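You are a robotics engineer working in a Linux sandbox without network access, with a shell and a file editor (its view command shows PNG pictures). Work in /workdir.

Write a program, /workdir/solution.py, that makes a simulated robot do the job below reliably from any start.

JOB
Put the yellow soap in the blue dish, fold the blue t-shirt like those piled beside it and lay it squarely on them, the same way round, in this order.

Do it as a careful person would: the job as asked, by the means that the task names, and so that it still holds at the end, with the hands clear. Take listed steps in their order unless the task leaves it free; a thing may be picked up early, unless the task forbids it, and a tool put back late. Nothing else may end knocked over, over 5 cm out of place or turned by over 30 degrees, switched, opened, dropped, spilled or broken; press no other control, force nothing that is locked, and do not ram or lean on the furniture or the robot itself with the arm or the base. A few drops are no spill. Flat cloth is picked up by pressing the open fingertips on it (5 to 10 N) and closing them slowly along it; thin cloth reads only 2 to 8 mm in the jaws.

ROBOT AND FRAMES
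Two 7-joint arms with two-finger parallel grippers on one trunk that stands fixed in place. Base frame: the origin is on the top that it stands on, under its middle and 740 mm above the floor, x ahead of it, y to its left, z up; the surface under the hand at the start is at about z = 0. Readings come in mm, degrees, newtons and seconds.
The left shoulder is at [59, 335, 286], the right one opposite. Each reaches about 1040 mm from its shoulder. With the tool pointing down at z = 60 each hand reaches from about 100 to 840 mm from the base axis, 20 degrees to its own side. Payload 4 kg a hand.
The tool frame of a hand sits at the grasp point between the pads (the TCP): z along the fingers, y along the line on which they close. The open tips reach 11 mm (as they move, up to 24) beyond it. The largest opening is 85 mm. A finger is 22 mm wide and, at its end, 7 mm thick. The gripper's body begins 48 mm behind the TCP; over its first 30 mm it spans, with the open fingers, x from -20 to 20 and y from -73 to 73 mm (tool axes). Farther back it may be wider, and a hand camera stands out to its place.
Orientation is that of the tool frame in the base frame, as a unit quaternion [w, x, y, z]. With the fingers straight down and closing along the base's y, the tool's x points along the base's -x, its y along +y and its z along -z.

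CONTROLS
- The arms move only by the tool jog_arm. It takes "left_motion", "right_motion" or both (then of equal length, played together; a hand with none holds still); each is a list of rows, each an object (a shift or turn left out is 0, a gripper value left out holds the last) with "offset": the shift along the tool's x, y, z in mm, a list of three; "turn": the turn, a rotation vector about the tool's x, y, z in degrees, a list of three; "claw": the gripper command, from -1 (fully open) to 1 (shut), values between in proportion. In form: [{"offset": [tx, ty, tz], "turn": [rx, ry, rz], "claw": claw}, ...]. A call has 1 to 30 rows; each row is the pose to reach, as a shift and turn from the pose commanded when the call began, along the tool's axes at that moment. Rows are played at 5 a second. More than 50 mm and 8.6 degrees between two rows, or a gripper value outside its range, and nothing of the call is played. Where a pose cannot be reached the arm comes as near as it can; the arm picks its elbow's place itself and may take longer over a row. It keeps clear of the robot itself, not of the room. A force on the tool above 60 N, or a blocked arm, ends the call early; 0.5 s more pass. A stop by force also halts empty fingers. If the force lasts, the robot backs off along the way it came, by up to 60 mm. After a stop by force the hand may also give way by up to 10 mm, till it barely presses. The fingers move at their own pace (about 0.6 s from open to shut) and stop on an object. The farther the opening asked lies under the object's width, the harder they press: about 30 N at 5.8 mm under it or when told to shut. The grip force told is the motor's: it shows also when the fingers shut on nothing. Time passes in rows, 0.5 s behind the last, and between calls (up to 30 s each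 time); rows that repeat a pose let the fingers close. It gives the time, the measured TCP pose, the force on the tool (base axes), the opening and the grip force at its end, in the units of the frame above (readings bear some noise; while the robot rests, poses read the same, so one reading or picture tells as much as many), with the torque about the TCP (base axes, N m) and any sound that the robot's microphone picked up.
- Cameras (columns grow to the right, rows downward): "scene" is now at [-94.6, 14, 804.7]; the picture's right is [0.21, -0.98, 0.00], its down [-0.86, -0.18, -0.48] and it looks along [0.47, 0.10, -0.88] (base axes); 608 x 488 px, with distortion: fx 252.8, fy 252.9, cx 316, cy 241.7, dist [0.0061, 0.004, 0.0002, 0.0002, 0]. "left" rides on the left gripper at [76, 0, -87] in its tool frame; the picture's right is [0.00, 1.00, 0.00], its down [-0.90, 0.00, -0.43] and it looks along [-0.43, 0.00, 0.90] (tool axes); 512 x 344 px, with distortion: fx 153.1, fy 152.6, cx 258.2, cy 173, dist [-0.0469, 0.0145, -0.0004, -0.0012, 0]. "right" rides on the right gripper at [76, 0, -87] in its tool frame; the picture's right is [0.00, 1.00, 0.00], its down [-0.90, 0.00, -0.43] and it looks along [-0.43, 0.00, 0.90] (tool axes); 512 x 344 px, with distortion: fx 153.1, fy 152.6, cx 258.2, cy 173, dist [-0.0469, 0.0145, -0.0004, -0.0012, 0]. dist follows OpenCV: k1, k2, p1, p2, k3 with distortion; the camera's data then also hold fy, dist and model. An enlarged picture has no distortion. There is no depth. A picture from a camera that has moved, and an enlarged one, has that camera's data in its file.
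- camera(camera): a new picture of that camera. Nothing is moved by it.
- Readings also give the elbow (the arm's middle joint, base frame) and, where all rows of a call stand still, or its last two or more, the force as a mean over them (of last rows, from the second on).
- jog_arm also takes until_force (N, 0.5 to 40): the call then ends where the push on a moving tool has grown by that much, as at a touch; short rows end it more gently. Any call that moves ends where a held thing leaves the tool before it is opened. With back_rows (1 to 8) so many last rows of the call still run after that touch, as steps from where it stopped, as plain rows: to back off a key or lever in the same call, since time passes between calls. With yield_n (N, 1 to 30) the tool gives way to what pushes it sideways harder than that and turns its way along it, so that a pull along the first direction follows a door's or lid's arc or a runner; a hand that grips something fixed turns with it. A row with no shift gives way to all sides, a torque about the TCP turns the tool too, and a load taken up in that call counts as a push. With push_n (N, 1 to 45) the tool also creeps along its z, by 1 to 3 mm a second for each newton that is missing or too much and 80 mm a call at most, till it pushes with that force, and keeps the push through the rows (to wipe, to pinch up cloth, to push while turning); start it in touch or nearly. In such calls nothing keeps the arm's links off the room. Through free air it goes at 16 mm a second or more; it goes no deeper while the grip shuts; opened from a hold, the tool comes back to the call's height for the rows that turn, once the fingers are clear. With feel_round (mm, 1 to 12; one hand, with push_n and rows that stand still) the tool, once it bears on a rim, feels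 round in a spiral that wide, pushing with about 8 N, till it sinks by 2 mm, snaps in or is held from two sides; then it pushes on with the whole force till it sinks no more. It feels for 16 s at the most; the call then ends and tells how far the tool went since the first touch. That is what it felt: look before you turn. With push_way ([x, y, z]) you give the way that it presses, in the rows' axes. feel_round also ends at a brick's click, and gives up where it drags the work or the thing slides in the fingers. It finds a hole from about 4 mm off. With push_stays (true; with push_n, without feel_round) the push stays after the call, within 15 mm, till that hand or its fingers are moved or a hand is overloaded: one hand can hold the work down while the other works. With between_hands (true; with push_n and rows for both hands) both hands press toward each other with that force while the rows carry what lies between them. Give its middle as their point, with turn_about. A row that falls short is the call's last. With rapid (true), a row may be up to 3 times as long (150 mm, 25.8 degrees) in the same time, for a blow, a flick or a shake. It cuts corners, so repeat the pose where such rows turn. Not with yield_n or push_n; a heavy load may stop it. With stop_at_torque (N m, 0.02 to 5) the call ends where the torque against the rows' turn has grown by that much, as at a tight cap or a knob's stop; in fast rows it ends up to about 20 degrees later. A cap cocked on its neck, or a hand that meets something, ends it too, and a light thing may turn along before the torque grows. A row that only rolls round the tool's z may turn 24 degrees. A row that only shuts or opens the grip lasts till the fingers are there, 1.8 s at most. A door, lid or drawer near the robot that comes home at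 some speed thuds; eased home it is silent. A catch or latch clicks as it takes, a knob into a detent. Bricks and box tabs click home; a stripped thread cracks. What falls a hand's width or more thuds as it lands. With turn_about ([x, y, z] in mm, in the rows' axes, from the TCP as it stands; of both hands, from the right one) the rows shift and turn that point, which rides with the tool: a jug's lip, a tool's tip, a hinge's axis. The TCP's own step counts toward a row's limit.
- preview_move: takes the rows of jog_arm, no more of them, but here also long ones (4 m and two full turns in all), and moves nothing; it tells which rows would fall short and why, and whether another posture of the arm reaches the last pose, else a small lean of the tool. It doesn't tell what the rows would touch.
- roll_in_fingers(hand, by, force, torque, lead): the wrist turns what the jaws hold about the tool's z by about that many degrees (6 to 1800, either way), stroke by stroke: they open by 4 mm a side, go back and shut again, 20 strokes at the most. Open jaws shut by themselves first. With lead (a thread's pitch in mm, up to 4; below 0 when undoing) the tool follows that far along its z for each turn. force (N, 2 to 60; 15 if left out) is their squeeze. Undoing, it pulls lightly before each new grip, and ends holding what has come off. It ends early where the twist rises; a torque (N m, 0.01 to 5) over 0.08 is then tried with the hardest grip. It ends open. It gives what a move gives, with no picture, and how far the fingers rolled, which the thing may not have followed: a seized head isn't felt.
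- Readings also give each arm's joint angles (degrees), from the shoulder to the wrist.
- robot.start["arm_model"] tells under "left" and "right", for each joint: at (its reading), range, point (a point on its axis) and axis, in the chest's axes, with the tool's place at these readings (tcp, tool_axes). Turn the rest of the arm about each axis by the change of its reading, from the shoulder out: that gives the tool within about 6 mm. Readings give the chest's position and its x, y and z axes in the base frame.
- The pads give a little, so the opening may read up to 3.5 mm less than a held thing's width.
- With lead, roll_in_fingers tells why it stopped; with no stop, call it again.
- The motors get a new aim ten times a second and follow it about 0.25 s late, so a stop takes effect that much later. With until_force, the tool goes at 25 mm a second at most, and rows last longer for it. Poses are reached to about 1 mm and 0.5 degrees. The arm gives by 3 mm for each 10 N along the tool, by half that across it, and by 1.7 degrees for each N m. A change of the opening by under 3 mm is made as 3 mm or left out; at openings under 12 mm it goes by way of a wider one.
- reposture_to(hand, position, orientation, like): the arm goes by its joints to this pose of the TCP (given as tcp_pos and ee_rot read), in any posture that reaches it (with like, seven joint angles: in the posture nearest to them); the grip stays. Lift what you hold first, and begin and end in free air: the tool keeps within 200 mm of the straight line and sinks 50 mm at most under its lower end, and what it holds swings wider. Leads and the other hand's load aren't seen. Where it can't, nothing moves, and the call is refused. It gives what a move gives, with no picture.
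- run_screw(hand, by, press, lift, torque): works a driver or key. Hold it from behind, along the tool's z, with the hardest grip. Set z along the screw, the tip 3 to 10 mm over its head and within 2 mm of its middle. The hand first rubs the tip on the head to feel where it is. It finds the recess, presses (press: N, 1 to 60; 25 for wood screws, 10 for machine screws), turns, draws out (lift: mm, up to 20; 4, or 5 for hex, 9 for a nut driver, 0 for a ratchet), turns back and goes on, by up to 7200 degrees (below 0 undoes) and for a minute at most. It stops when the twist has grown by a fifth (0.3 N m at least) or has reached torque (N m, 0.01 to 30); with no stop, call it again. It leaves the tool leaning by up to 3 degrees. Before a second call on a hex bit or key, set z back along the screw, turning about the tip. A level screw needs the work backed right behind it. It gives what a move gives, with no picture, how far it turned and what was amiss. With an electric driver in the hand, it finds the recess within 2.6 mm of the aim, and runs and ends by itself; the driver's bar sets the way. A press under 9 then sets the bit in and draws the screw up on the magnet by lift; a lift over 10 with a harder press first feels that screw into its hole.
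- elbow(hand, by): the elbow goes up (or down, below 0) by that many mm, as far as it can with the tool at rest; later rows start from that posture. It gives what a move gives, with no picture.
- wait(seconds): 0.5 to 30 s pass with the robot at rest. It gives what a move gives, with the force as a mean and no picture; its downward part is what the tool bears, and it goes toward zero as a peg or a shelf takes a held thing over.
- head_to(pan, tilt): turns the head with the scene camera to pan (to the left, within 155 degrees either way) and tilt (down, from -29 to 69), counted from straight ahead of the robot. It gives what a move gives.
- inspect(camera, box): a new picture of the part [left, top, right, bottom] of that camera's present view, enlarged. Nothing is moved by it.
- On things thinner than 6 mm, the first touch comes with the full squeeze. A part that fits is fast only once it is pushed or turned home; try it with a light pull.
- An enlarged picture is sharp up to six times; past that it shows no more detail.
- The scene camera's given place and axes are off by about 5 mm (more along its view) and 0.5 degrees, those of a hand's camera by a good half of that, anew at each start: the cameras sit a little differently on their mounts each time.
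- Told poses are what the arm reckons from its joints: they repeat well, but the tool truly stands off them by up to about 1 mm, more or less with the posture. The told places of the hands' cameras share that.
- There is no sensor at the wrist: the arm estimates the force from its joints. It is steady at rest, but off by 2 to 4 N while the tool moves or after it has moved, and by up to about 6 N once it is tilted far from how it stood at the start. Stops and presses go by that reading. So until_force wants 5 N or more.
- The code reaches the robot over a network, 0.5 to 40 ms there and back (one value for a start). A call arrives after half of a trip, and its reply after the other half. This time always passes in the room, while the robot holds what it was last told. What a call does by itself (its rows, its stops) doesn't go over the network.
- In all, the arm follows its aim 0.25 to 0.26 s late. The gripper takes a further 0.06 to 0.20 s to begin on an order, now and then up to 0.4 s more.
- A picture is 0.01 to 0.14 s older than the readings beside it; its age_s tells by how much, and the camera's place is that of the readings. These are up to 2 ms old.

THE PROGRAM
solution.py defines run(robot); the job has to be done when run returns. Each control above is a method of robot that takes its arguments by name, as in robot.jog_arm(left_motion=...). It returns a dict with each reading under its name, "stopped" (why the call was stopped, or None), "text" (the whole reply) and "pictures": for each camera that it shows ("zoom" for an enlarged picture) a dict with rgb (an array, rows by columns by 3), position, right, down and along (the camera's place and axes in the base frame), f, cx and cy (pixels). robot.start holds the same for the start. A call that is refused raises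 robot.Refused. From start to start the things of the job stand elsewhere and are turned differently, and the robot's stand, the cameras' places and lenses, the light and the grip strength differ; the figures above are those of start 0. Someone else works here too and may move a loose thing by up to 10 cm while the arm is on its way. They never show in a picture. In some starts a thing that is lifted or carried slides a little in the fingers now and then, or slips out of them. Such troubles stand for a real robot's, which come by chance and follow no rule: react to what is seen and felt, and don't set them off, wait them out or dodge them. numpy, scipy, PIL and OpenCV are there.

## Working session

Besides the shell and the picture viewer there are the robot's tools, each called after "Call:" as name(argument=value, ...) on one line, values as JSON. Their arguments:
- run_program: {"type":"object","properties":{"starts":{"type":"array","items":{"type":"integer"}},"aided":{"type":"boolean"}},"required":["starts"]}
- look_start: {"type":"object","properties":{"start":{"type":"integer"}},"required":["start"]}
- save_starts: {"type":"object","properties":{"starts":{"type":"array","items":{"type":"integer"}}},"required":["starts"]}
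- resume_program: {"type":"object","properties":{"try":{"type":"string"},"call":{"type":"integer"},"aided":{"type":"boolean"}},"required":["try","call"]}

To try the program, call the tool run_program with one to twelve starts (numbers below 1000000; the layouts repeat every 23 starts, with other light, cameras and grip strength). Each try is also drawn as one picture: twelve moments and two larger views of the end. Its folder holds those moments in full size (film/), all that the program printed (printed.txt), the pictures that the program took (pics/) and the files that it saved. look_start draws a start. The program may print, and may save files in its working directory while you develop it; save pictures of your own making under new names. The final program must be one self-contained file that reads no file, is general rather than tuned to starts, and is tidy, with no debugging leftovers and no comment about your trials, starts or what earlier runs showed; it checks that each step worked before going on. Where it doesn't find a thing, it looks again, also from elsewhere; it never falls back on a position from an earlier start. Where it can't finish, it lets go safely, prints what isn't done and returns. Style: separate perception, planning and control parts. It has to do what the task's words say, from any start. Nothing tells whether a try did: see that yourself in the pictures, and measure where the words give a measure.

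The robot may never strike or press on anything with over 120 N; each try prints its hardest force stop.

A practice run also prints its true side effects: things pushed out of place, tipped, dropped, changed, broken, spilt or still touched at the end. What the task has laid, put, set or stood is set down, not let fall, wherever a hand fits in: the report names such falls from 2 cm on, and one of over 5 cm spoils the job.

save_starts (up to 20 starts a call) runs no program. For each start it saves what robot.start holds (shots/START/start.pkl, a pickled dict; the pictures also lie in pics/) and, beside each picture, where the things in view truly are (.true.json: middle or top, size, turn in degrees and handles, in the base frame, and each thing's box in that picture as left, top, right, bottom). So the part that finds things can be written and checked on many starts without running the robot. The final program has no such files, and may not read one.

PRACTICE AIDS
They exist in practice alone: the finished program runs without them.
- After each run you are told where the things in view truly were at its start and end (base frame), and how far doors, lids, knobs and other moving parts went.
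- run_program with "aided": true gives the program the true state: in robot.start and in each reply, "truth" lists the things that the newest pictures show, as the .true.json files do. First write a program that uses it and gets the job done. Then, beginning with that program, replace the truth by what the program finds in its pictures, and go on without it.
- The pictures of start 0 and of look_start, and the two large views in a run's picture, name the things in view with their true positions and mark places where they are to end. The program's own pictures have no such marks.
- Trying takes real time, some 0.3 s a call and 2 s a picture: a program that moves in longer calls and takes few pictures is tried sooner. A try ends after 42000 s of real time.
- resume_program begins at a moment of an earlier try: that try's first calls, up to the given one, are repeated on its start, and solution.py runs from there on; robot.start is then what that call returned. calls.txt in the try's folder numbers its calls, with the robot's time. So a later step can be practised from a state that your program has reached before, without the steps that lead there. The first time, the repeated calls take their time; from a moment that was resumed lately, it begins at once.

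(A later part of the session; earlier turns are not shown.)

```bash
cd /workdir; cat src/a_geometry.py; cat src/build.sh
```

```text
"""Put the soap in the dish, fold the t-shirt and lay it on the pile.

The parts, in order: geometry, perception, planning, control, and the steps of the job.
Lengths are in mm and angles in degrees, in the base frame; the table top is z = 0.
"""
import contextlib
import itertools
import math
from dataclasses import dataclass, replace

import cv2
import numpy as np
from scipy.spatial.transform import Rotation

HANDS = ('left', 'right')
SIDE = {'left': 1, 'right': -1}
OTHER = {'left': 'right', 'right': 'left'}
FULL_OPENING = 85.0


class Failure(Exception):
    """A step of the job cannot be done."""


# ======================================================================== geometry

UP = np.array([0.0, 0.0, 1.0])


def flat(point):
    return np.array([point[0], point[1], 0.0])


def unit(vector):
    return np.asarray(vector, float) / np.linalg.norm(vector)


def heading(angle):
    return np.array([math.cos(math.radians(angle)), math.sin(math.radians(angle)), 0.0])


def azimuth(vector):
    return math.degrees(math.atan2(vector[1], vector[0]))


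def wrap(angle, period=360.0):
    return (angle + period / 2) % period - period / 2


def turn(axis, angle):
    return Rotation.from_rotvec(np.asarray(axis, float) * angle, degrees=True)


@dataclass
class Frame:
    """Axes on the table: u runs along the yaw and v to the left of it."""
    origin: np.ndarray
    yaw: float

    @property
    def along(self):
        return heading(self.yaw)

    @property
    def across(self):
        return heading(self.yaw + 90)

    def point(self, u, v, z=0.0):
        return flat(self.origin) + u * self.along + v * self.across + z * UP

    def local(self, points):
        return (np.asarray(points)[..., :2] - self.origin[:2]) @ np.array([self.along[:2], self.across[:2]]).T

    def extents(self, points):
        """The least and the greatest (u, v) of the points."""
        return np.percentile(self.local(points), [0, 100], axis=0)


@dataclass
class Box(Frame):
    """A rectangle about the origin, with the height of its top."""
    length: float = 0.0
    width: float = 0.0
    top: float = 0.0

    def outside(self, points):
        """How far the points lie outside the rectangle; negative inside it."""
        return (np.abs(self.local(points)) - [self.length / 2, self.width / 2]).max(axis=-1)

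    def facing(self, yaw):
        """The same rectangle, its axis reversed if that brings it nearer to this yaw."""
        return replace(self, yaw=yaw + wrap(self.yaw - yaw, 180))


@dataclass
class Pose:
    """A pose of the TCP, with the opening to ask for (None keeps the last)."""
    position: np.ndarray
    rotation: Rotation
    opening: float = None

    def shifted(self, shift, opening=None):
        return Pose(self.position + shift, self.rotation, self.opening if opening is None else opening)

    def angle_to(self, other):
        return math.degrees((self.rotation.inv() * other.rotation).magnitude())

    def flipped(self):
        """The same grip with the two fingers exchanged."""
        return replace(self, rotation=self.rotation * turn(UP, 180))


def fingertip_pose(tip, closing, opening, pointing=-UP):
    """The pose that has the middle of the fingertips at `tip`, closing along `closing`."""
    x = unit(np.cross(closing, pointing))
    rotation = Rotation.from_matrix(np.array([x, np.cross(pointing, x), pointing]).T)
    beyond_tcp = 24.3 - 13.3 * (opening / FULL_OPENING) ** 2.2
    return Pose(tip - beyond_tcp * pointing, rotation, opening)


def in_steps(starts, paths, step, step_turn=8.0):
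    """Cut the hands' paths (equally many poses each) into rows that are played together."""
    rows = {hand: [] for hand in paths}
    now = dict(starts)
    for goals in zip(*paths.values()):
        legs = {hand: (goal, goal.position - now[hand].position,
                       (now[hand].rotation.inv() * goal.rotation).as_rotvec(degrees=True))
                for hand, goal in zip(paths, goals)}
        count = max(1, *(math.ceil(max(np.linalg.norm(shift) / step, np.linalg.norm(twist) / step_turn))
                         for _, shift, twist in legs.values()))
        for hand, (goal, shift, twist) in legs.items():
            rows[hand] += [Pose(now[hand].position + shift * k / count,
                                now[hand].rotation * turn(twist, k / count), goal.opening)
                           for k in range(1, count + 1)]
            now[hand] = goal
    return rows
#!/bin/sh
# build.sh [overlay]: solution.py from the parts, with a practice overlay if given
cd /workdir; cat src/a_geometry.py src/b_perception.py src/c_arms.py src/d_plans.py src/e_control.py src/f_job.py $@ > solution.py
```

```bash
cd /workdir; cat src/b_perception.py
```

```text
# ======================================================================== perception

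CELL = 2.0
VIEW_REACH = 560.0
ABOVE_FINGERS, WHOLE_PICTURE = 0.12, 0.9
RED = 0.14
SOAP_TOP, DISH_TOP, PACKET_TOP, PILE_GUESS, PILE_EDGE = 26.0, 18.0, 20.0, 40.0, 10.0
CORNER_MARGIN, CUFF_MARGIN = 20.0, 42.0
EDGE_TOLERANCE, STICKING_OUT = 25.0, 15.0


def disc(radius):
    size = 2 * round(radius / CELL) + 1
    return cv2.getStructuringElement(cv2.MORPH_ELLIPSE, (size, size))


def grow(mask, radius):
    return cv2.dilate(mask.astype(np.uint8), disc(radius)) > 0


def drop_thin(mask, radius):
    return cv2.morphologyEx(mask.astype(np.uint8), cv2.MORPH_OPEN, disc(radius)) > 0


@dataclass
class Patch:
    """A connected part of a top view: its cells, its outline on the table, and whether all of it is in view."""
    mask: np.ndarray
    outline: np.ndarray
    whole: bool

    @property
    def area(self):
        return self.mask.sum() * CELL ** 2

    def box(self, top=0.0):
        """The smallest rectangle round it, with the long side as its axis."""
        centre, (length, width), yaw = cv2.minAreaRect(self.outline.astype(np.float32))
        if length < width:
            length, width, yaw = width, length, yaw + 90
        return Box(flat(centre), yaw, length + CELL, width + CELL, top)


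@dataclass
class Sighting:
    box: Box
    patch: Patch
    view: 'TopView'


class TopView:
    """A picture laid on a level plane, without the robot's own parts: the balls, and the rows below `free_to`."""

    def __init__(self, picture, balls, height, free_to=ABOVE_FINGERS):
        self.picture, self.balls, self.height, self.free_to = picture, balls, height, free_to
        camera = np.asarray(picture['position'], float)
        self.corner = camera[:2] - VIEW_REACH
        steps = np.arange(0, 2 * VIEW_REACH, CELL)
        self.cells = np.stack(np.meshgrid(steps, steps), axis=-1) + self.corner
        rays = np.dstack([self.cells, np.full(self.cells.shape[:2], height)]) - camera
        depth = np.maximum(rays @ picture['along'], 1.0)
        x, y = rays @ picture['right'] / depth, rays @ picture['down'] / depth
        k1, k2, p1, p2, k3 = picture['dist']
        r2 = x * x + y * y
        radial = 1 + r2 * (k1 + r2 * (k2 + r2 * k3))
        column = picture['cx'] + picture['f'] * (x * radial + 2 * p1 * x * y + p2 * (r2 + 2 * x * x))
        row = picture['cy'] + picture['fy'] * (y * radial + p1 * (r2 + 2 * y * y) + 2 * p2 * x * y)
        seen = ((r2 < 4) & (y < free_to) & (row >= 0) & (column >= 0)
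                & (column <= picture['rgb'].shape[1] - 1)).astype(np.uint8)
        for ball, radius in balls:
            if ball[2] < camera[2] - 2 * radius:
                scale = (camera[2] - height) / (camera[2] - ball[2])
                centre = (camera[:2] + (ball - camera)[:2] * scale - self.corner) / CELL
                cv2.circle(seen, tuple(round(c) for c in centre), round(radius * scale / CELL), 0, -1)
        self.seen = cv2.copyMakeBorder(seen[1:-1, 1:-1], 1, 1, 1, 1, cv2.BORDER_CONSTANT, value=0) > 0
        smooth = cv2.GaussianBlur(picture['rgb'].astype(np.float32), (0, 0), 0.7) + 4
        self.red, self.green, self.blue = cv2.split(cv2.remap(
            smooth, np.float32(column), np.float32(row), cv2.INTER_LINEAR, borderMode=cv2.BORDER_REPLICATE))
        self.greenness, self.blueness = np.log(self.green / self.red), np.log(self.blue / self.red)
        self.redness = self.blueness - 2 * self.greenness

    def at(self, height):
        return TopView(self.picture, self.balls, height, self.free_to)

    def patches(self, mask, least_area):
        """The connected parts of the mask with their holes filled, the largest first."""
        contours, _ = cv2.findContours((mask & self.seen).astype(np.uint8), cv2.RETR_EXTERNAL, cv2.CHAIN_APPROX_NONE)
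        unseen, found = grow(~self.seen, 4), []
        for contour in sorted(contours, key=cv2.contourArea, reverse=True):
            if cv2.contourArea(contour) * CELL ** 2 >= least_area:
                filled = cv2.drawContours(np.zeros(mask.shape, np.uint8), [contour], -1, 1, -1) > 0
                found.append(Patch(filled, contour[:, 0] * CELL + self.corner, not (filled & unseen).any()))
        return found

    def sharpen(self, patch, feature, margin=8.0):
        """Move the outline to where the feature is halfway between the patch and its surroundings."""
        near = grow(patch.mask, margin)
        around = grow(near, 10) & ~near & self.seen
        if not around.any():
            return patch
        level = (np.median(feature[patch.mask]) + np.median(feature[around])) / 2
        core = ~grow(~patch.mask, margin)
        return (self.patches(drop_thin(core | near & (feature > level), 2), patch.area / 3) or [patch])[0]


def fit_box(patch, yaw, top=0.0):
    """The rectangle along whose sides most of the outline runs, starting from about this yaw."""
    points = patch.outline
    for _ in range(4):
        frame = Frame(flat(points.mean(axis=0)), yaw)
        local = frame.local(points)
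        low, high = np.percentile(local, [4, 96], axis=0)
        middle, half = (low + high) / 2, (high - low) / 2
        sides, slopes, weights = np.zeros((2, 2)), [], []
        for axis, end in itertools.product((0, 1), (0, 1)):
            run, level = local[:, 1 - axis] - middle[1 - axis], local[:, axis]
            on_side = (np.abs(run) < 0.8 * half[1 - axis]) & ((level > middle[axis]) == end)
            run, level = run[on_side], level[on_side]
            slope, sides[axis, end] = fit_line(run, level)
            slopes.append(slope if axis else -slope)
            weights.append(half[1 - axis] ** 2 / (2 + np.std(level - slope * run) ** 2))
        yaw += math.degrees(np.average(slopes, weights=weights))
    return Box(frame.point(*sides.mean(axis=1)), frame.yaw, *(sides[:, 1] - sides[:, 0] + CELL), top)


def fit_packet(patch, yaw):
    """The rectangle of a folded shirt, its axis the one of its four that is nearest to this yaw."""
    return fit_box(patch, yaw + wrap(patch.box().yaw - yaw, 90), PACKET_TOP)


def fit_line(x, y):
    """Slope and intercept of a line that outliers hardly move."""
    if len(np.unique(x)) < 3:
        raise Failure('an edge could not be made out')
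    weights = np.ones(len(x))
    for _ in range(8):
        slope, intercept = np.polyfit(x, y, 1, w=weights)
        weights = 1 / np.sqrt(np.maximum(np.abs(y - slope * x - intercept), 1.0))
    return slope, intercept


def find_pile(view):
    """The pile's top shirt; its axis runs from the collar to the folded edge, next to which the print lies."""
    for patch in view.patches(drop_thin(view.redness > RED, 4), 12000):
        level = np.percentile(view.redness[patch.mask], 60)
        hull = cv2.convexHull(np.argwhere(patch.mask)[:, ::-1].astype(np.int32))
        filled = cv2.fillConvexPoly(np.zeros(patch.mask.shape, np.uint8), hull, 1) > 0
        patch = view.patches(filled, 0)[0]
        box = patch.box()
        if not (130 < box.width and box.length < 330 and patch.area > 0.7 * box.length * box.width):
            continue
        print_cells = view.cells[drop_thin(filled & (view.redness < 0.2 * level), 14)]
        if len(print_cells) * CELL ** 2 > 1200:
            to_print = azimuth(print_cells.mean(axis=0) - box.origin[:2])
            return Sighting(fit_box(patch, to_print + wrap(box.yaw - to_print, 90), view.height), patch, view)
    return None


def find_dish(view):
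    """The small, deep blue thing. What lies in it makes it paler."""
    for least in (0.1, 0.4):
        blue = (view.blueness > least) & (view.greenness > least / 2) & (view.blue > 30)
        for patch in view.patches(drop_thin(blue, 2), 1500):
            box = patch.box()
            deep_blue = (view.blueness[patch.mask] > 0.5).sum() * CELL ** 2 > 200
            if 55 < box.width and box.length < 190 and (deep_blue or patch.whole):
                patch = view.sharpen(patch, view.blue - view.red)
                return Sighting(patch.box(view.height), patch, view)
    return None


def find_soap(view):
    """The pale yellow bar, brighter than its surroundings. It is preferred to a shine in the dish, which is bluer."""
    pale = (view.greenness > -0.19) & (view.blueness < 0.02) & (view.green > np.median(view.green[view.seen]))
    bars = []
    for patch in view.patches(drop_thin(pale, 10), 1500):
        patch = view.sharpen(patch, view.green + view.red - np.maximum(4 * (view.blue - view.red), 0), 4)
        box, around = patch.box(view.height), grow(patch.mask, 24) & ~grow(patch.mask, 8) & view.seen
        if (25 < box.width < 72 and 45 < box.length < 115 and patch.area > 0.64 * box.length * box.width
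                and around.any() and np.median(view.red[around]) < 0.87 * np.median(view.red[patch.mask])):
            bars.append(Sighting(box, patch, view))
    return min(bars, key=lambda bar: (not bar.patch.whole, np.median(view.blueness[bar.patch.mask])), default=None)


def soap_lies_in(dish):
    """Whether the bar shows inside the sighted dish, clear of its rim."""
    soap = find_soap(dish.view.at(SOAP_TOP))
    return soap is not None and dish.box.outside(soap.patch.outline).max() < -2


def dish_is_at(view, dish):
    """Whether as much of the dish as is in view lies where it is expected."""
    free = view.seen & ~grow((view.greenness > -0.19) & (view.blueness < 0.2), 4)
    expected, blue = free & (dish.outside(view.cells) < 0), free & (view.blueness > 0.2) & (view.greenness > 0.1)
    blue &= dish.outside(view.cells) < 25
    return expected.sum() * CELL ** 2 > 2500 and (expected & blue).sum() > 0.78 * (expected | blue).sum()


def cloth_patch(view):
    """The light blue cloth."""
    bluish = (view.greenness > -0.04) & (view.blueness > -0.04) & view.seen
    if not bluish.any():
        return None
    bright = view.green > 0.4 * np.percentile(view.green[bluish], 80)
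    patches = [patch for patch in view.patches(drop_thin(bluish & bright, 4), 15000)
               if np.median(view.blueness[patch.mask]) > 0.0]
    return view.sharpen(patches[0], np.where(bright, view.blue - view.red, -255), 6) if patches else None


def find_cloth(view):
    patch = cloth_patch(view)
    if patch is None:
        return None
    low, high = patch.outline.min(axis=0), patch.outline.max(axis=0)
    return Sighting(Box(flat((low + high) / 2), 0.0, *(high - low)), patch, view)


@dataclass
class Edge:
    """A point on the cloth's edge, and the way out across it."""
    point: np.ndarray
    outward: np.ndarray


def mirror_axis(outline):
    """The yaw from the collar to the hem of a shirt that lies open."""
    points = outline[::6] - outline[::6].mean(axis=0)

    def mismatch(yaw):
        local = Frame(np.zeros(3), yaw).local(points)
        local[:, 1] -= (local[:, 1].min() + local[:, 1].max()) / 2
        return np.linalg.norm(local[:, None] - local * [1, -1], axis=-1).min(axis=1).mean()

    yaw = min(np.arange(0.0, 180, 3), key=mismatch)
    local = Frame(np.zeros(3), yaw).local(points)
    sleeves = local[[local[:, 1].argmin(), local[:, 1].argmax()], 0].mean()
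    return wrap(yaw + (180 if sleeves > (local[:, 0].min() + local[:, 0].max()) / 2 else 0))


def side_edge(outline, frame, side):
    """The straight edge on this side (1 is left) of the body's lower half: a point on it near the hem, and its yaw."""
    u, v = frame.local(outline).T
    hem = np.percentile(u, 95)
    lower = (u < hem - 30) & (u > hem - 0.5 * (hem - u.min()))
    on_edge = lower & (side * (v - v[lower].mean()) > 0)
    slope, level = fit_line(u[on_edge] - hem, v[on_edge])
    return Frame(frame.point(hem, level + side * CELL / 2), frame.yaw + math.degrees(math.atan(slope)))


def end_of(outline, frame, v, end=1):
    """The u at which the cloth ends ahead (or behind, with end = -1) on the line v."""
    local = frame.local(outline)
    nearest = np.abs(local[:, 1] - v)
    levels = end * local[nearest < nearest.min() + 10, 0]
    return end * (np.median(levels[levels > levels.max() - 20]) + CELL / 2)


def find_hem_corner(outline, yaw, side):
    """The side edge next to the hem."""
    edge = side_edge(outline, Frame(np.zeros(3), yaw), side)
    return Edge(edge.point(end_of(outline, edge, -side * 25) - CORNER_MARGIN, 0), side * edge.across)


def find_cuff(outline, yaw, side):
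    """The cuff next to its upper corner, if a sleeve stands out on this side."""
    edge = side_edge(outline, Frame(np.zeros(3), yaw), side)
    local = edge.local(outline)
    tip = local[np.argmax(side * local[:, 1])]
    distance = np.linalg.norm(local - tip, axis=1)
    cuff, top = (local[(distance > 20) & (distance < 85) & (way * (local[:, 0] - tip[0]) > 5)] for way in (1, -1))
    if side * tip[1] < 40 or min(len(cuff), len(top)) < 10:
        return None
    (slope, level), (top_slope, top_level) = fit_line(*cuff.T), fit_line(*top.T)
    corner = np.clip((top_level - level) / (slope - top_slope), tip[0] - 20, tip[0] + 20)
    along = unit(edge.along + slope * edge.across)
    return Edge(edge.point(corner, level + slope * corner + side * CELL / 2) + CUFF_MARGIN * along,
                side * np.cross(UP, along))


def find_swing(before, after, strip):
    """The angle by which the strip has swung about its hem between two views; 0 if its two edges do not agree.

    The edges are compared a quarter of the length from the collar, which is two thirds of it from the hands.
    """
    edges = []
    for patch, side in itertools.product(map(cloth_patch, (before, after)), (1, -1)):
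        if patch is None:
            return 0.0
        u, v = strip.local(patch.outline).T
        on_edge = (np.abs(u - u.min() - strip.length / 4) < 45) & (np.abs(side * v - strip.width / 2) < 40)
        if on_edge.sum() < 30:
            return 0.0
        edges.append(v[on_edge].mean())
    shifts = np.subtract(edges[2:], edges[:2])
    return -math.degrees(shifts.mean() / (strip.length * 2 / 3)) if np.ptp(shifts) < 14 else 0.0


def shows_print(packet, shirt):
    """Whether the shirt's print lies on top, in the half ahead of the packet's middle."""
    view, mask = shirt.view, shirt.patch.mask
    cells = view.cells[drop_thin(mask & (view.blueness < np.median(view.blueness[mask]) - 0.2), 14)]
    return len(cells) * CELL ** 2 > 1200 and packet.local(cells.mean(axis=0))[0] > 0


def find_fault(shirt, pile):
    """What keeps the sighted shirt from lying neatly on the pile as it was sighted before, or None."""
    packet, outline = fit_packet(shirt.patch, pile.box.yaw), shirt.patch.outline
    if not shows_print(packet, shirt):
        return 'it does not lie the same way round as the others'
    pile_edges = pile.box.extents(pile.patch.outline)
    at_widest = np.ptp(packet.extents(outline)[:, 1]) - np.ptp(pile_edges[:, 1])
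    if max(abs(packet.length - pile.box.length), abs(packet.width - pile.box.width), at_widest) > EDGE_TOLERANCE:
        return 'its size is not that of the others'
    if np.abs(pile.box.extents(outline) - pile_edges).max() > EDGE_TOLERANCE:
        return 'its edges are off those of the pile'
    without_collar = outline[packet.local(outline)[:, 0] > -packet.length / 2]
    return 'a part of it sticks out' if packet.outside(without_collar).max() > STICKING_OUT else None
```

```bash
cd /workdir; cat src/c_arms.py src/d_plans.py
```

```text
# ======================================================================== planning: the arms

UPPER_ARM, FOREARM, HAND_LENGTH = 420.8, 314.3, 309.6
CAMERA_OFFSET = np.array([76.0, 0.0, -87.0])
GRIPPER_BALLS = np.array([[0, 25, -65], [0, -25, -65], [76, 0, -95], [55, 0, -155], [0, 0, 0]])
BALL_RADII = np.array([50.0] * 5 + [46] * 8 + [42] * 7 + [44] * 5 + [40, 40, 32, 36, 22])
COLUMN, LINKS, WRIST_ON, CAMERA_BALLS = slice(0, 5), slice(5, 25), slice(20, None), slice(27, 29)
MAST, MAST_RADIUS = np.array([-30.0, 0.0]), 40.0
BACK_LIMIT = -150.0
SWIVELS = (-70, -50, -30, -10, 10, 30, 50, 70)
LIMIT_WEIGHTS = np.array([2, 3, 2, 8, 2, 3, 2])
TRAVEL_HEIGHT, SAFE_ROOM = 120.0, 20.0


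def axis_turn(axis, angle):
    x, y, z = axis
    cross = np.array([[0, -z, y], [z, 0, -x], [-y, x, 0]])
    return np.eye(3) + math.sin(angle) * cross + (1 - math.cos(angle)) * cross @ cross


def euler_zyz(matrix, sign):
    return (math.atan2(sign * matrix[1, 2], sign * matrix[0, 2]), sign * math.acos(np.clip(matrix[2, 2], -1, 1)),
            math.atan2(sign * matrix[2, 1], -sign * matrix[2, 0]))


class Arm:
    """One arm's kinematics, and its shape as a string of balls."""

    def __init__(self, start, hand):
        model = start['arm_model'][hand]
        axes, chest = np.array(start['chest axes'], float).T, np.array(start['chest position'], float)
        self.at, self.range = np.array(model['at']), np.array(model['range'])
        self.points = np.array(model['point']) @ axes.T + chest
        self.axes = np.array([unit(axes @ axis) for axis in model['axis']])
        self.tcp, self.tool = axes @ model['tcp'] + chest, axes @ np.array(model['tool_axes']).T
        self.shoulder = flat(self.points[0]) + UP * self.points[1][2]

    def forward(self, joints):
        """The TCP, the tool's axes, and a point and the axis of each joint."""
        rotation, shift, points, axes = np.eye(3), np.zeros(3), [], []
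        for point, axis, angle in zip(self.points, self.axes, np.radians(joints - self.at)):
            points.append(rotation @ point + shift)
            axes.append(rotation @ axis)
            step = axis_turn(axis, angle)
            shift, rotation = shift + rotation @ (point - step @ point), rotation @ step
        return rotation @ self.tcp + shift, rotation @ self.tool, np.array(points), np.array(axes)

    def solve(self, joints, pose):
        """The joint angles for the pose that are nearest to the given ones, and whether they reach it."""
        joints, goal = np.array(joints, float), pose.rotation.as_matrix()
        for _ in range(12):
            tcp, tool, points, axes = self.forward(joints)
            error = np.r_[(pose.position - tcp) / 300, Rotation.from_matrix(goal @ tool.T).as_rotvec()]
            if np.abs(error).max() < 1e-3:
                return joints, True
            jacobian = np.vstack([np.cross(axes, tcp - points).T / 300, axes.T])
            step = jacobian.T @ np.linalg.solve(jacobian @ jacobian.T + 1e-4 * np.eye(6), error)
            joints += np.degrees(step * min(1, 0.3 / np.abs(step).max()))
        return joints, False

    def posture(self, pose, swivel):
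        """Joint angles for the pose, the elbow swung outward from straight up by `swivel`."""
        sense, tool = -self.axes[0][2], pose.rotation.as_matrix()
        to_wrist = pose.position - tool[:, 2] * HAND_LENGTH - self.shoulder
        line, span = unit(to_wrist), np.clip(np.linalg.norm(to_wrist), 200, UPPER_ARM + FOREARM - 1)
        bend = turn(line, -sense * swivel).apply(unit(UP - line * line[2]))
        ahead = (UPPER_ARM ** 2 - FOREARM ** 2 + span ** 2) / (2 * span)
        upper = (line * ahead + bend * math.sqrt(UPPER_ARM ** 2 - ahead ** 2)) / UPPER_ARM
        fore = (line * span - upper * UPPER_ARM) / FOREARM
        hinge = unit(np.cross(upper, fore))
        q1, q2, q3 = euler_zyz(np.c_[np.cross(hinge, upper), hinge, upper], 1 if upper[:2] @ line[:2] > -0.25 else -1)
        wrist = np.c_[np.cross(hinge, fore), hinge, fore].T @ tool @ np.diag([-1.0, -1, 1])
        q5, q6, q7 = euler_zyz(wrist, 1 if abs(euler_zyz(wrist, 1)[0]) <= 1.7 else -1)
        q4 = math.acos(np.clip(upper @ fore, -1, 1))
        return self.solve(np.degrees([-sense * q1, q2, sense * q3, q4, sense * q5, q6, sense * q7]), pose)[0]

    def balls(self, joints):
        tcp, tool, points, _ = self.forward(joints)
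        shoulder, elbow, wrist = points[1], points[3], points[5]
        return np.vstack([np.linspace(flat(shoulder), shoulder, 5), np.linspace(shoulder, elbow, 9)[1:],
                          np.linspace(elbow, wrist, 9)[1:-1], np.linspace(wrist, tcp - 110 * tool[:, 2], 5),
                          tcp + GRIPPER_BALLS @ tool.T])

    def sweep(self, joints, path):
        """Follow the path from these joint angles as the arm's controller would. Gives None where it cannot."""
        track, room = [], math.inf
        for pose in path:
            joints, reached = self.solve(joints, pose)
            track.append(joints)
            to_limit = np.minimum(joints - self.range[:, 0], self.range[:, 1] - joints) * LIMIT_WEIGHTS
            room = min(room, to_limit.min())
            if room < -40 or not reached:
                return None
        balls = np.array([self.balls(joints) for joints in track])
        return Sweep(path, track, balls, min(room, room_around(balls)))

    def trip(self, joints, pose, goal):
        """The way to the start of the goal's sweep. The posture is changed on arrival, or first if that is safer."""
        path = self.swing(pose, goal.path[0])
        trips = []
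        for known, order in ((joints, 1), (goal.joints[0], -1)):
            if sweep := self.sweep(known, path[::order]):
                track = sweep.joints[::order]
                changes = np.vstack([np.linspace(joints, track[0], 5), np.linspace(track[-1], goal.joints[0], 5)])
                balls = np.concatenate([sweep.balls, [self.balls(between) for between in changes]])
                trips.append(Sweep(path, track, balls, min(sweep.room, room_around(balls))))
                if trips[-1].room > SAFE_ROOM:
                    break
        blind = Sweep(path, [joints], np.array([self.balls(joints), goal.balls[0]]), -math.inf)
        return max(trips, key=lambda trip: trip.room, default=blind)

    def polar(self, pose):
        """A pose as radius, azimuth and height about the shoulder, the tool's spin, and its lean (a vector)."""
        offset = pose.position - flat(self.shoulder)
        local = turn(UP, -azimuth(offset)) * pose.rotation
        fingers = local.apply(UP)
        lean = np.cross(-UP, fingers)
        lean *= math.degrees(math.acos(np.clip(-fingers[2], -1, 1))) / max(np.linalg.norm(lean), 1e-9)
        spin = azimuth((turn(lean, -1) * local).apply([1, 0, 0]))
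        return np.r_[np.linalg.norm(offset[:2]), azimuth(offset), offset[2], spin, lean]

    def swing(self, start, goal):
        """A way through the air, round the shoulder, that keeps the last joint within its range."""
        first, last = self.polar(start), self.polar(goal)
        count = 2 + int(np.abs((last - first) / [38, 4.5, 38, 7, 7, 7, 7]).max())
        return [Pose(flat(self.shoulder) + radius * heading(angle) + max(height, TRAVEL_HEIGHT) * UP,
                     turn(UP, angle) * turn(lean, 1) * turn(UP, spin) * turn([1, 0, 0], 180), goal.opening)
                for radius, angle, height, spin, *lean in np.linspace(first, last, count)] + [goal]


@dataclass
class Sweep:
    """A path, the joint angles and balls along it, and the least room left on the way."""
    path: list
    joints: list
    balls: np.ndarray
    room: float


def gap(first, second, first_part=slice(None), second_part=slice(None)):
    """The least room between two strings of balls, moment by moment."""
    distance = np.linalg.norm(first[..., first_part, None, :] - second[..., None, second_part, :], axis=-1)
    return (distance - BALL_RADII[first_part, None] - BALL_RADII[second_part]).min()


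def room_around(balls):
    """The least room that an arm leaves to the table, the wall behind it, the head's mast and its own column."""
    to_mast = np.linalg.norm(balls[..., :2] - MAST, axis=-1) - BALL_RADII - MAST_RADIUS
    to_table, to_wall = balls[..., 2] - BALL_RADII, balls[..., 0] - BALL_RADII - BACK_LIMIT
    return min(to_mast.min(), to_wall.min(), to_table[:, LINKS].min(), to_table[:, CAMERA_BALLS].min(),
               gap(balls, balls, COLUMN, WRIST_ON))


def choose_postures(arms, joints, paths, may_flip=True):
    """For paths that are played together, the finger order and elbow of each arm that leave the most room."""
    options = []
    for hand, path in in_steps({hand: path[0] for hand, path in paths.items()}, paths, 60.0, 12.0).items():
        arm = arms[hand]
        ways = [path, [pose.flipped() for pose in path]] if may_flip else [path]
        options.append([(sweep, 0.1 * abs(swivel - 10) + 0.03 * np.abs(sweep.joints[0] - joints[hand]).max())
                        for way in ways if abs(arm.polar(way[0])[3]) < 150
                        for swivel in SWIVELS if (sweep := arm.sweep(arm.posture(way[0], swivel), way))])
    best, best_score, best_room = None, -math.inf, -math.inf
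    for (first, first_cost), (second, second_cost) in itertools.product(*options):
        room = min(first.room, second.room, gap(first.balls, second.balls))
        score = min(room, 60) - first_cost - second_cost
        if score > best_score:
            best, best_score, best_room = dict(zip(paths, (first, second))), score, room
    return best, best_room


def choose_trips(arms, joints, poses, sweeps):
    """The arms' ways to the starts of their sweeps, in the better order, and the room left between the arms."""
    trips = {hand: arms[hand].trip(joints[hand], poses[hand], sweeps[hand]) for hand in HANDS}
    rooms = {(first, second): min(gap(trips[first].balls, arms[second].balls(joints[second])),
                                  gap(trips[second].balls, sweeps[first].balls[0]))
             for first, second in itertools.permutations(HANDS)}
    order = max(rooms, key=rooms.get)
    room = min(rooms[order], *(trip.room + SAFE_ROOM for trip in trips.values()))
    return {hand: trips[hand] for hand in order}, room


def camera_pose(arm, spot, height, facing=None):
    """The pose that has the hand's camera at this height, with the spot in the middle of its free view."""
    ahead = heading(azimuth(spot - arm.shoulder) if facing is None else facing)
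    position = flat(spot) + (0.08 * height - CAMERA_OFFSET[0]) * ahead + (height + CAMERA_OFFSET[2]) * UP
    return Pose(position, turn(UP, azimuth(ahead)) * turn([1, 0, 0], 180), FULL_OPENING)


def rest_pose(arm):
    return camera_pose(arm, flat(arm.shoulder) + [380, 0.35 * arm.shoulder[1], 0], 320)


# ======================================================================== planning: the moves

@dataclass(frozen=True)
class Pinch:
    """How an edge of cloth is taken and put down."""
    opening: float      # of the fingers as they come down astride the edge
    inset: float        # of the inner finger from the edge
    thickness: float    # of the cloth under the inner finger
    tilt: float         # of the fingers, so that the outer one reaches the table and catches every layer
    landing: float      # height of the fingertips over the support when they let go
    pitch: float        # of the fingers, back toward the cloth, when they let go
    release: tuple      # way ahead, rise and opening: the trailing finger lays the edge flat and leaves


WIPE = ((0, 0, 0), (0, 0, 16), (12, 0, 40), (45, 0, 40), (35, 20, 40), (35, 85, 40))
SLIP_OUT = ((0, 0, 0), (0, 0, 16), (12, 3, 40), (20, 10, 40), (45, 12, 40), (38, 30, 40), (38, 85, 40))
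SIDE_PINCH = Pinch(opening=40, inset=28, thickness=3, tilt=4.5, landing=12, pitch=0, release=WIPE)
HEM_PINCH = Pinch(opening=52, inset=38, thickness=7, tilt=7, landing=24, pitch=0, release=WIPE)
PACKET_PINCH = Pinch(opening=54, inset=38, thickness=10, tilt=0, landing=18, pitch=30, release=SLIP_OUT)
HOVER = 100.0
SPREAD, HEM_TAPER = 7.5, 5.5
HEM_MARGIN, COLLAR_ROOM, HANDS_APART = 30.0, 128.0, 142.0
PACKET_MARGIN, PACKET_STUB, PACKET_LEAN, PACKET_DRAG = 36.0, 22.0, 28.0, 4.0
LAY_RISE, LAY_BULGE, LAY_CREEP, ROUND_FINGERTIP = 15.0, 1.3, 4.0, 17.0
PAST_COLUMN, OVER_PILE = 250.0, 30.0


@dataclass
class ClothPath:
    """One hand's poses for each stage of a move of cloth."""
    reach: list
    pinch: list
    lift: list
    carry: list
    release: list

    def outline(self):
        return self.reach + self.lift + self.carry + self.release


def descent(touch):
    return [touch.shifted(HOVER * UP), touch.shifted(20 * UP), touch]


def edge_grip(edge, outward, pinch, fingers=-UP):
    """Come down astride the edge, and close slowly toward the inner finger."""
    lower_corner, tilt = 11 * np.linalg.norm(fingers[:2]), turn(np.cross(UP, outward), pinch.tilt)
    middle = flat(edge) + outward * (pinch.opening / 2 - pinch.inset) + (pinch.thickness + 2 + lower_corner) * UP
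    touch = fingertip_pose(middle, tilt.apply(outward), pinch.opening, tilt.apply(fingers))
    openings = [pinch.opening, *np.linspace(pinch.opening, 13, round((pinch.opening - 9) / 4)), 0, 0, 0]
    shifts = np.linspace(0, pinch.opening / 2 - 2, len(openings) + 1)[1:]
    return descent(touch), [touch.shifted(-outward * shift, opening) for shift, opening in zip(shifts, openings)]


def plan_flap(edge, outward, crease, toward_flap, pinch, drag):
    """Take the edge, pull the cloth by `drag`, and lay the edge down at its mirror image across the crease."""
    reach, closing = edge_grip(edge, outward, pinch)
    held = flat(edge) - outward * pinch.inset + drag
    radius = (held - drag - crease) @ toward_flap
    swing = 2 * wrap(azimuth(toward_flap) - azimuth(outward))
    lift = [fingertip_pose(held + shift + (pinch.thickness + 7) * UP, outward, 0) for shift in (-drag, 0)]
    carry = []
    for share in np.linspace(0, 1, 7)[1:]:
        cos, sin = math.cos(share * math.pi), math.sin(share * math.pi)
        slack = radius / (abs(cos) ** 1.3 + abs(sin) ** 1.3) ** (1 / 1.3)
        tip = held + toward_flap * (slack * cos - radius) + (pinch.landing + 0.9 * slack * sin) * UP
        back = turn(UP, swing * share).apply(outward)
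        pitch = turn(np.cross(back, UP), pinch.pitch * share)
        carry.append(fingertip_pose(tip, pitch.apply(back), 0, pitch.apply(-UP)))
    release = [carry[-1].shifted(rise * UP - ahead * toward_flap, opening) for ahead, rise, opening in pinch.release]
    return ClothPath(reach, closing, lift, carry, release)


def plan_side_fold(hem_corner, cuff, crease, side, drag):
    """The hand on that side takes the hem's corner, and the other one reaches across for the sleeve.

    What lies folded already is left alone. The hem goes in a little farther, so that it will lie hidden.
    """
    outward = side * crease.across
    near = 'left' if outward[1] > 0 else 'right'
    grips = {near: (hem_corner, crease.origin - HEM_TAPER * outward), OTHER[near]: (cuff, crease.origin)}
    return {hand: plan_flap(edge.point, edge.outward, line, outward, SIDE_PINCH, drag)
            for hand, (edge, line) in grips.items() if edge and (edge.point - line) @ outward > SIDE_PINCH.inset + 10}


def plan_hem_fold(strip, outline, swing=0.0):
    """Both hands take the hem, draw the collar away from the robot, and lay the hem on it.

    `swing` is the angle by which the strip has turned about the hands in being drawn.
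    """
    collar, held = strip.local(outline)[:, 0].min(), strip.length / 2 - HEM_PINCH.inset
    drag = max(COLLAR_ROOM - strip.point(collar, 0)[0], 10) * strip.along
    swung = Frame(strip.point(held, 0), strip.yaw + swing)
    paths = {}
    for hand in HANDS:
        v = SIDE[hand] * max(strip.width / 2 - HEM_MARGIN, HANDS_APART / 2)
        hem = end_of(outline, strip, v)
        crease = swung.point((hem + collar) / 2 - held, v)
        paths[hand] = plan_flap(strip.point(hem, v), strip.along, crease, swung.along, HEM_PINCH, drag)
    return paths


def plan_turn(packet, goal, angle):
    """Open fingers come down on the packet's middle, and slide it to the goal as they turn."""
    touch = fingertip_pose(packet.point(0, 0, packet.top), packet.across, FULL_OPENING)
    slide = [Pose(touch.position + flat(goal - packet.origin) * share, turn(UP, angle * share) * touch.rotation)
             for share in np.linspace(0, 1, 7)[1:]]
    return ClothPath(descent(touch), [], [], [touch] * 5 + slide, [slide[-1].shifted(HOVER * UP)])


def finger_way(frame, lean, pitch):
    """Fingers leaned from straight down toward the frame's left, and pitched toward its back."""
    lean, pitch = np.radians(lean), np.radians(pitch)
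    return (np.multiply.outer(np.sin(lean), frame.across) - np.multiply.outer(np.cos(lean) * np.sin(pitch), frame.along)
            - np.multiply.outer(np.cos(lean) * np.cos(pitch), UP))


def reaching_pose(arms, hand, tip, frame, lean, pitch):
    """The hold on an edge across the frame that is nearest to this lean and pitch and within the arm's reach."""
    leans, pitches = (grid.ravel() for grid in np.meshgrid(np.arange(-74, 76, 2.0), np.arange(-50, 82, 2.0)))
    ways = finger_way(frame, leans, pitches)
    wrists = tip - (HAND_LENGTH + 24) * ways
    shoulder, other_column = arms[hand].shoulder, arms[OTHER[hand]].shoulder[:2]
    span = np.linalg.norm(wrists - shoulder, axis=1)
    links = np.concatenate([np.linspace(tip - 90 * ways, wrists, 6), np.linspace(wrists, shoulder, 12)])
    to_column = np.linalg.norm(links[..., :2] - other_column, axis=-1).min(axis=0)
    lack = np.maximum([span - (UPPER_ARM + FOREARM - 25), 290 - span, 135 - to_column, tip[2] + 90 - wrists[:, 2]], 0)
    best = np.argmin(200 * lack.sum(axis=0) + (leans - lean) ** 2 + 0.4 * (pitches - pitch) ** 2)
    return fingertip_pose(tip, -turn(frame.across, pitches[best]).apply(frame.along), 0, ways[best])


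def plan_lay(arms, hand, packet, outline, pile):
    """Lift the packet by the folded edge at its back, and lay it on the pile from the collar on.

    That turns it over. The hand that is farther from the pile leans, to reach past the other arm. Where it cannot
    pitch back as it should, the cloth runs round its trailing finger: so it stops short, and rises as it opens.
    """
    pinch, pile_side = PACKET_PINCH, np.sign(pile.origin[1])
    lean = 0.0 if SIDE[hand] == pile_side else pile_side * PACKET_LEAN
    v = SIDE[hand] * (packet.width / 2 - PACKET_MARGIN)
    edge, hang = end_of(outline, packet, v, -1), packet.length - PACKET_STUB
    high, low = pile.top + hang + 35, pile.top + pinch.landing + 11 * math.sin(math.radians(abs(lean)))
    first, last = -packet.length / 2 - PACKET_DRAG - LAY_CREEP, packet.length / 2 - PACKET_STUB - LAY_CREEP
    past_column = Frame(flat(arms['left'].shoulder) * [1, pile_side, 0] + [PAST_COLUMN, 0, 0],
                        packet.yaw + wrap(pile.yaw - packet.yaw) / 2)

    def held(frame, u, z, pitch=0.0):
        return reaching_pose(arms, hand, frame.point(u, v, z), frame, lean, pitch)

    reach, closing = edge_grip(packet.point(edge, v), -packet.along, pinch, finger_way(packet, lean, 0))
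    lift, *carry = [held(packet, edge + pinch.inset + hang * ahead, z)
                    for ahead, z in ((0, 30), (0.15, 30 + 0.45 * hang), (0.3, 30 + 0.85 * hang), (0.3, high))]
    carry += [held(past_column, 0, high), held(pile, OVER_PILE, high), *[held(pile, first, high)] * 7]
    pitch_lost = math.sin(math.radians(pinch.pitch)) - held(pile, last, low, pinch.pitch).rotation.apply([0, 1, 0])[2]
    last -= ROUND_FINGERTIP * pitch_lost
    for share in np.linspace(0, 1, 7):
        height = pile.top + (low - pile.top) * share + (hang + LAY_RISE) * (1 - share ** LAY_BULGE)
        carry.append(held(pile, first + (last - first) * share, height, pinch.pitch * share))
    release = [replace(held(pile, last + ahead, low + rise + pitch_lost * opening / 2, pinch.pitch), opening=opening)
               for ahead, rise, opening in pinch.release]
    return ClothPath(reach, closing, [lift], carry, release)


SOAP_GRIP_HEIGHT, SOAP_LIFT = 6.0, 46.0


def soap_hold(box, height, width):
    """The hold on a bar of this width that lies as the box does, with the fingertips at this height."""
    return replace(fingertip_pose(box.point(0, 0, height), -box.across, width), opening=0)


def soap_lift(soap, dish, pile):
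    """How far to lift the bar: little, but enough for the things on the way."""
    passes_pile = pile.outside(np.linspace(soap.origin, dish.origin, 20)).min() < soap.length / 2 + 15
    return max(SOAP_LIFT, passes_pile * (pile.top + 12))
```

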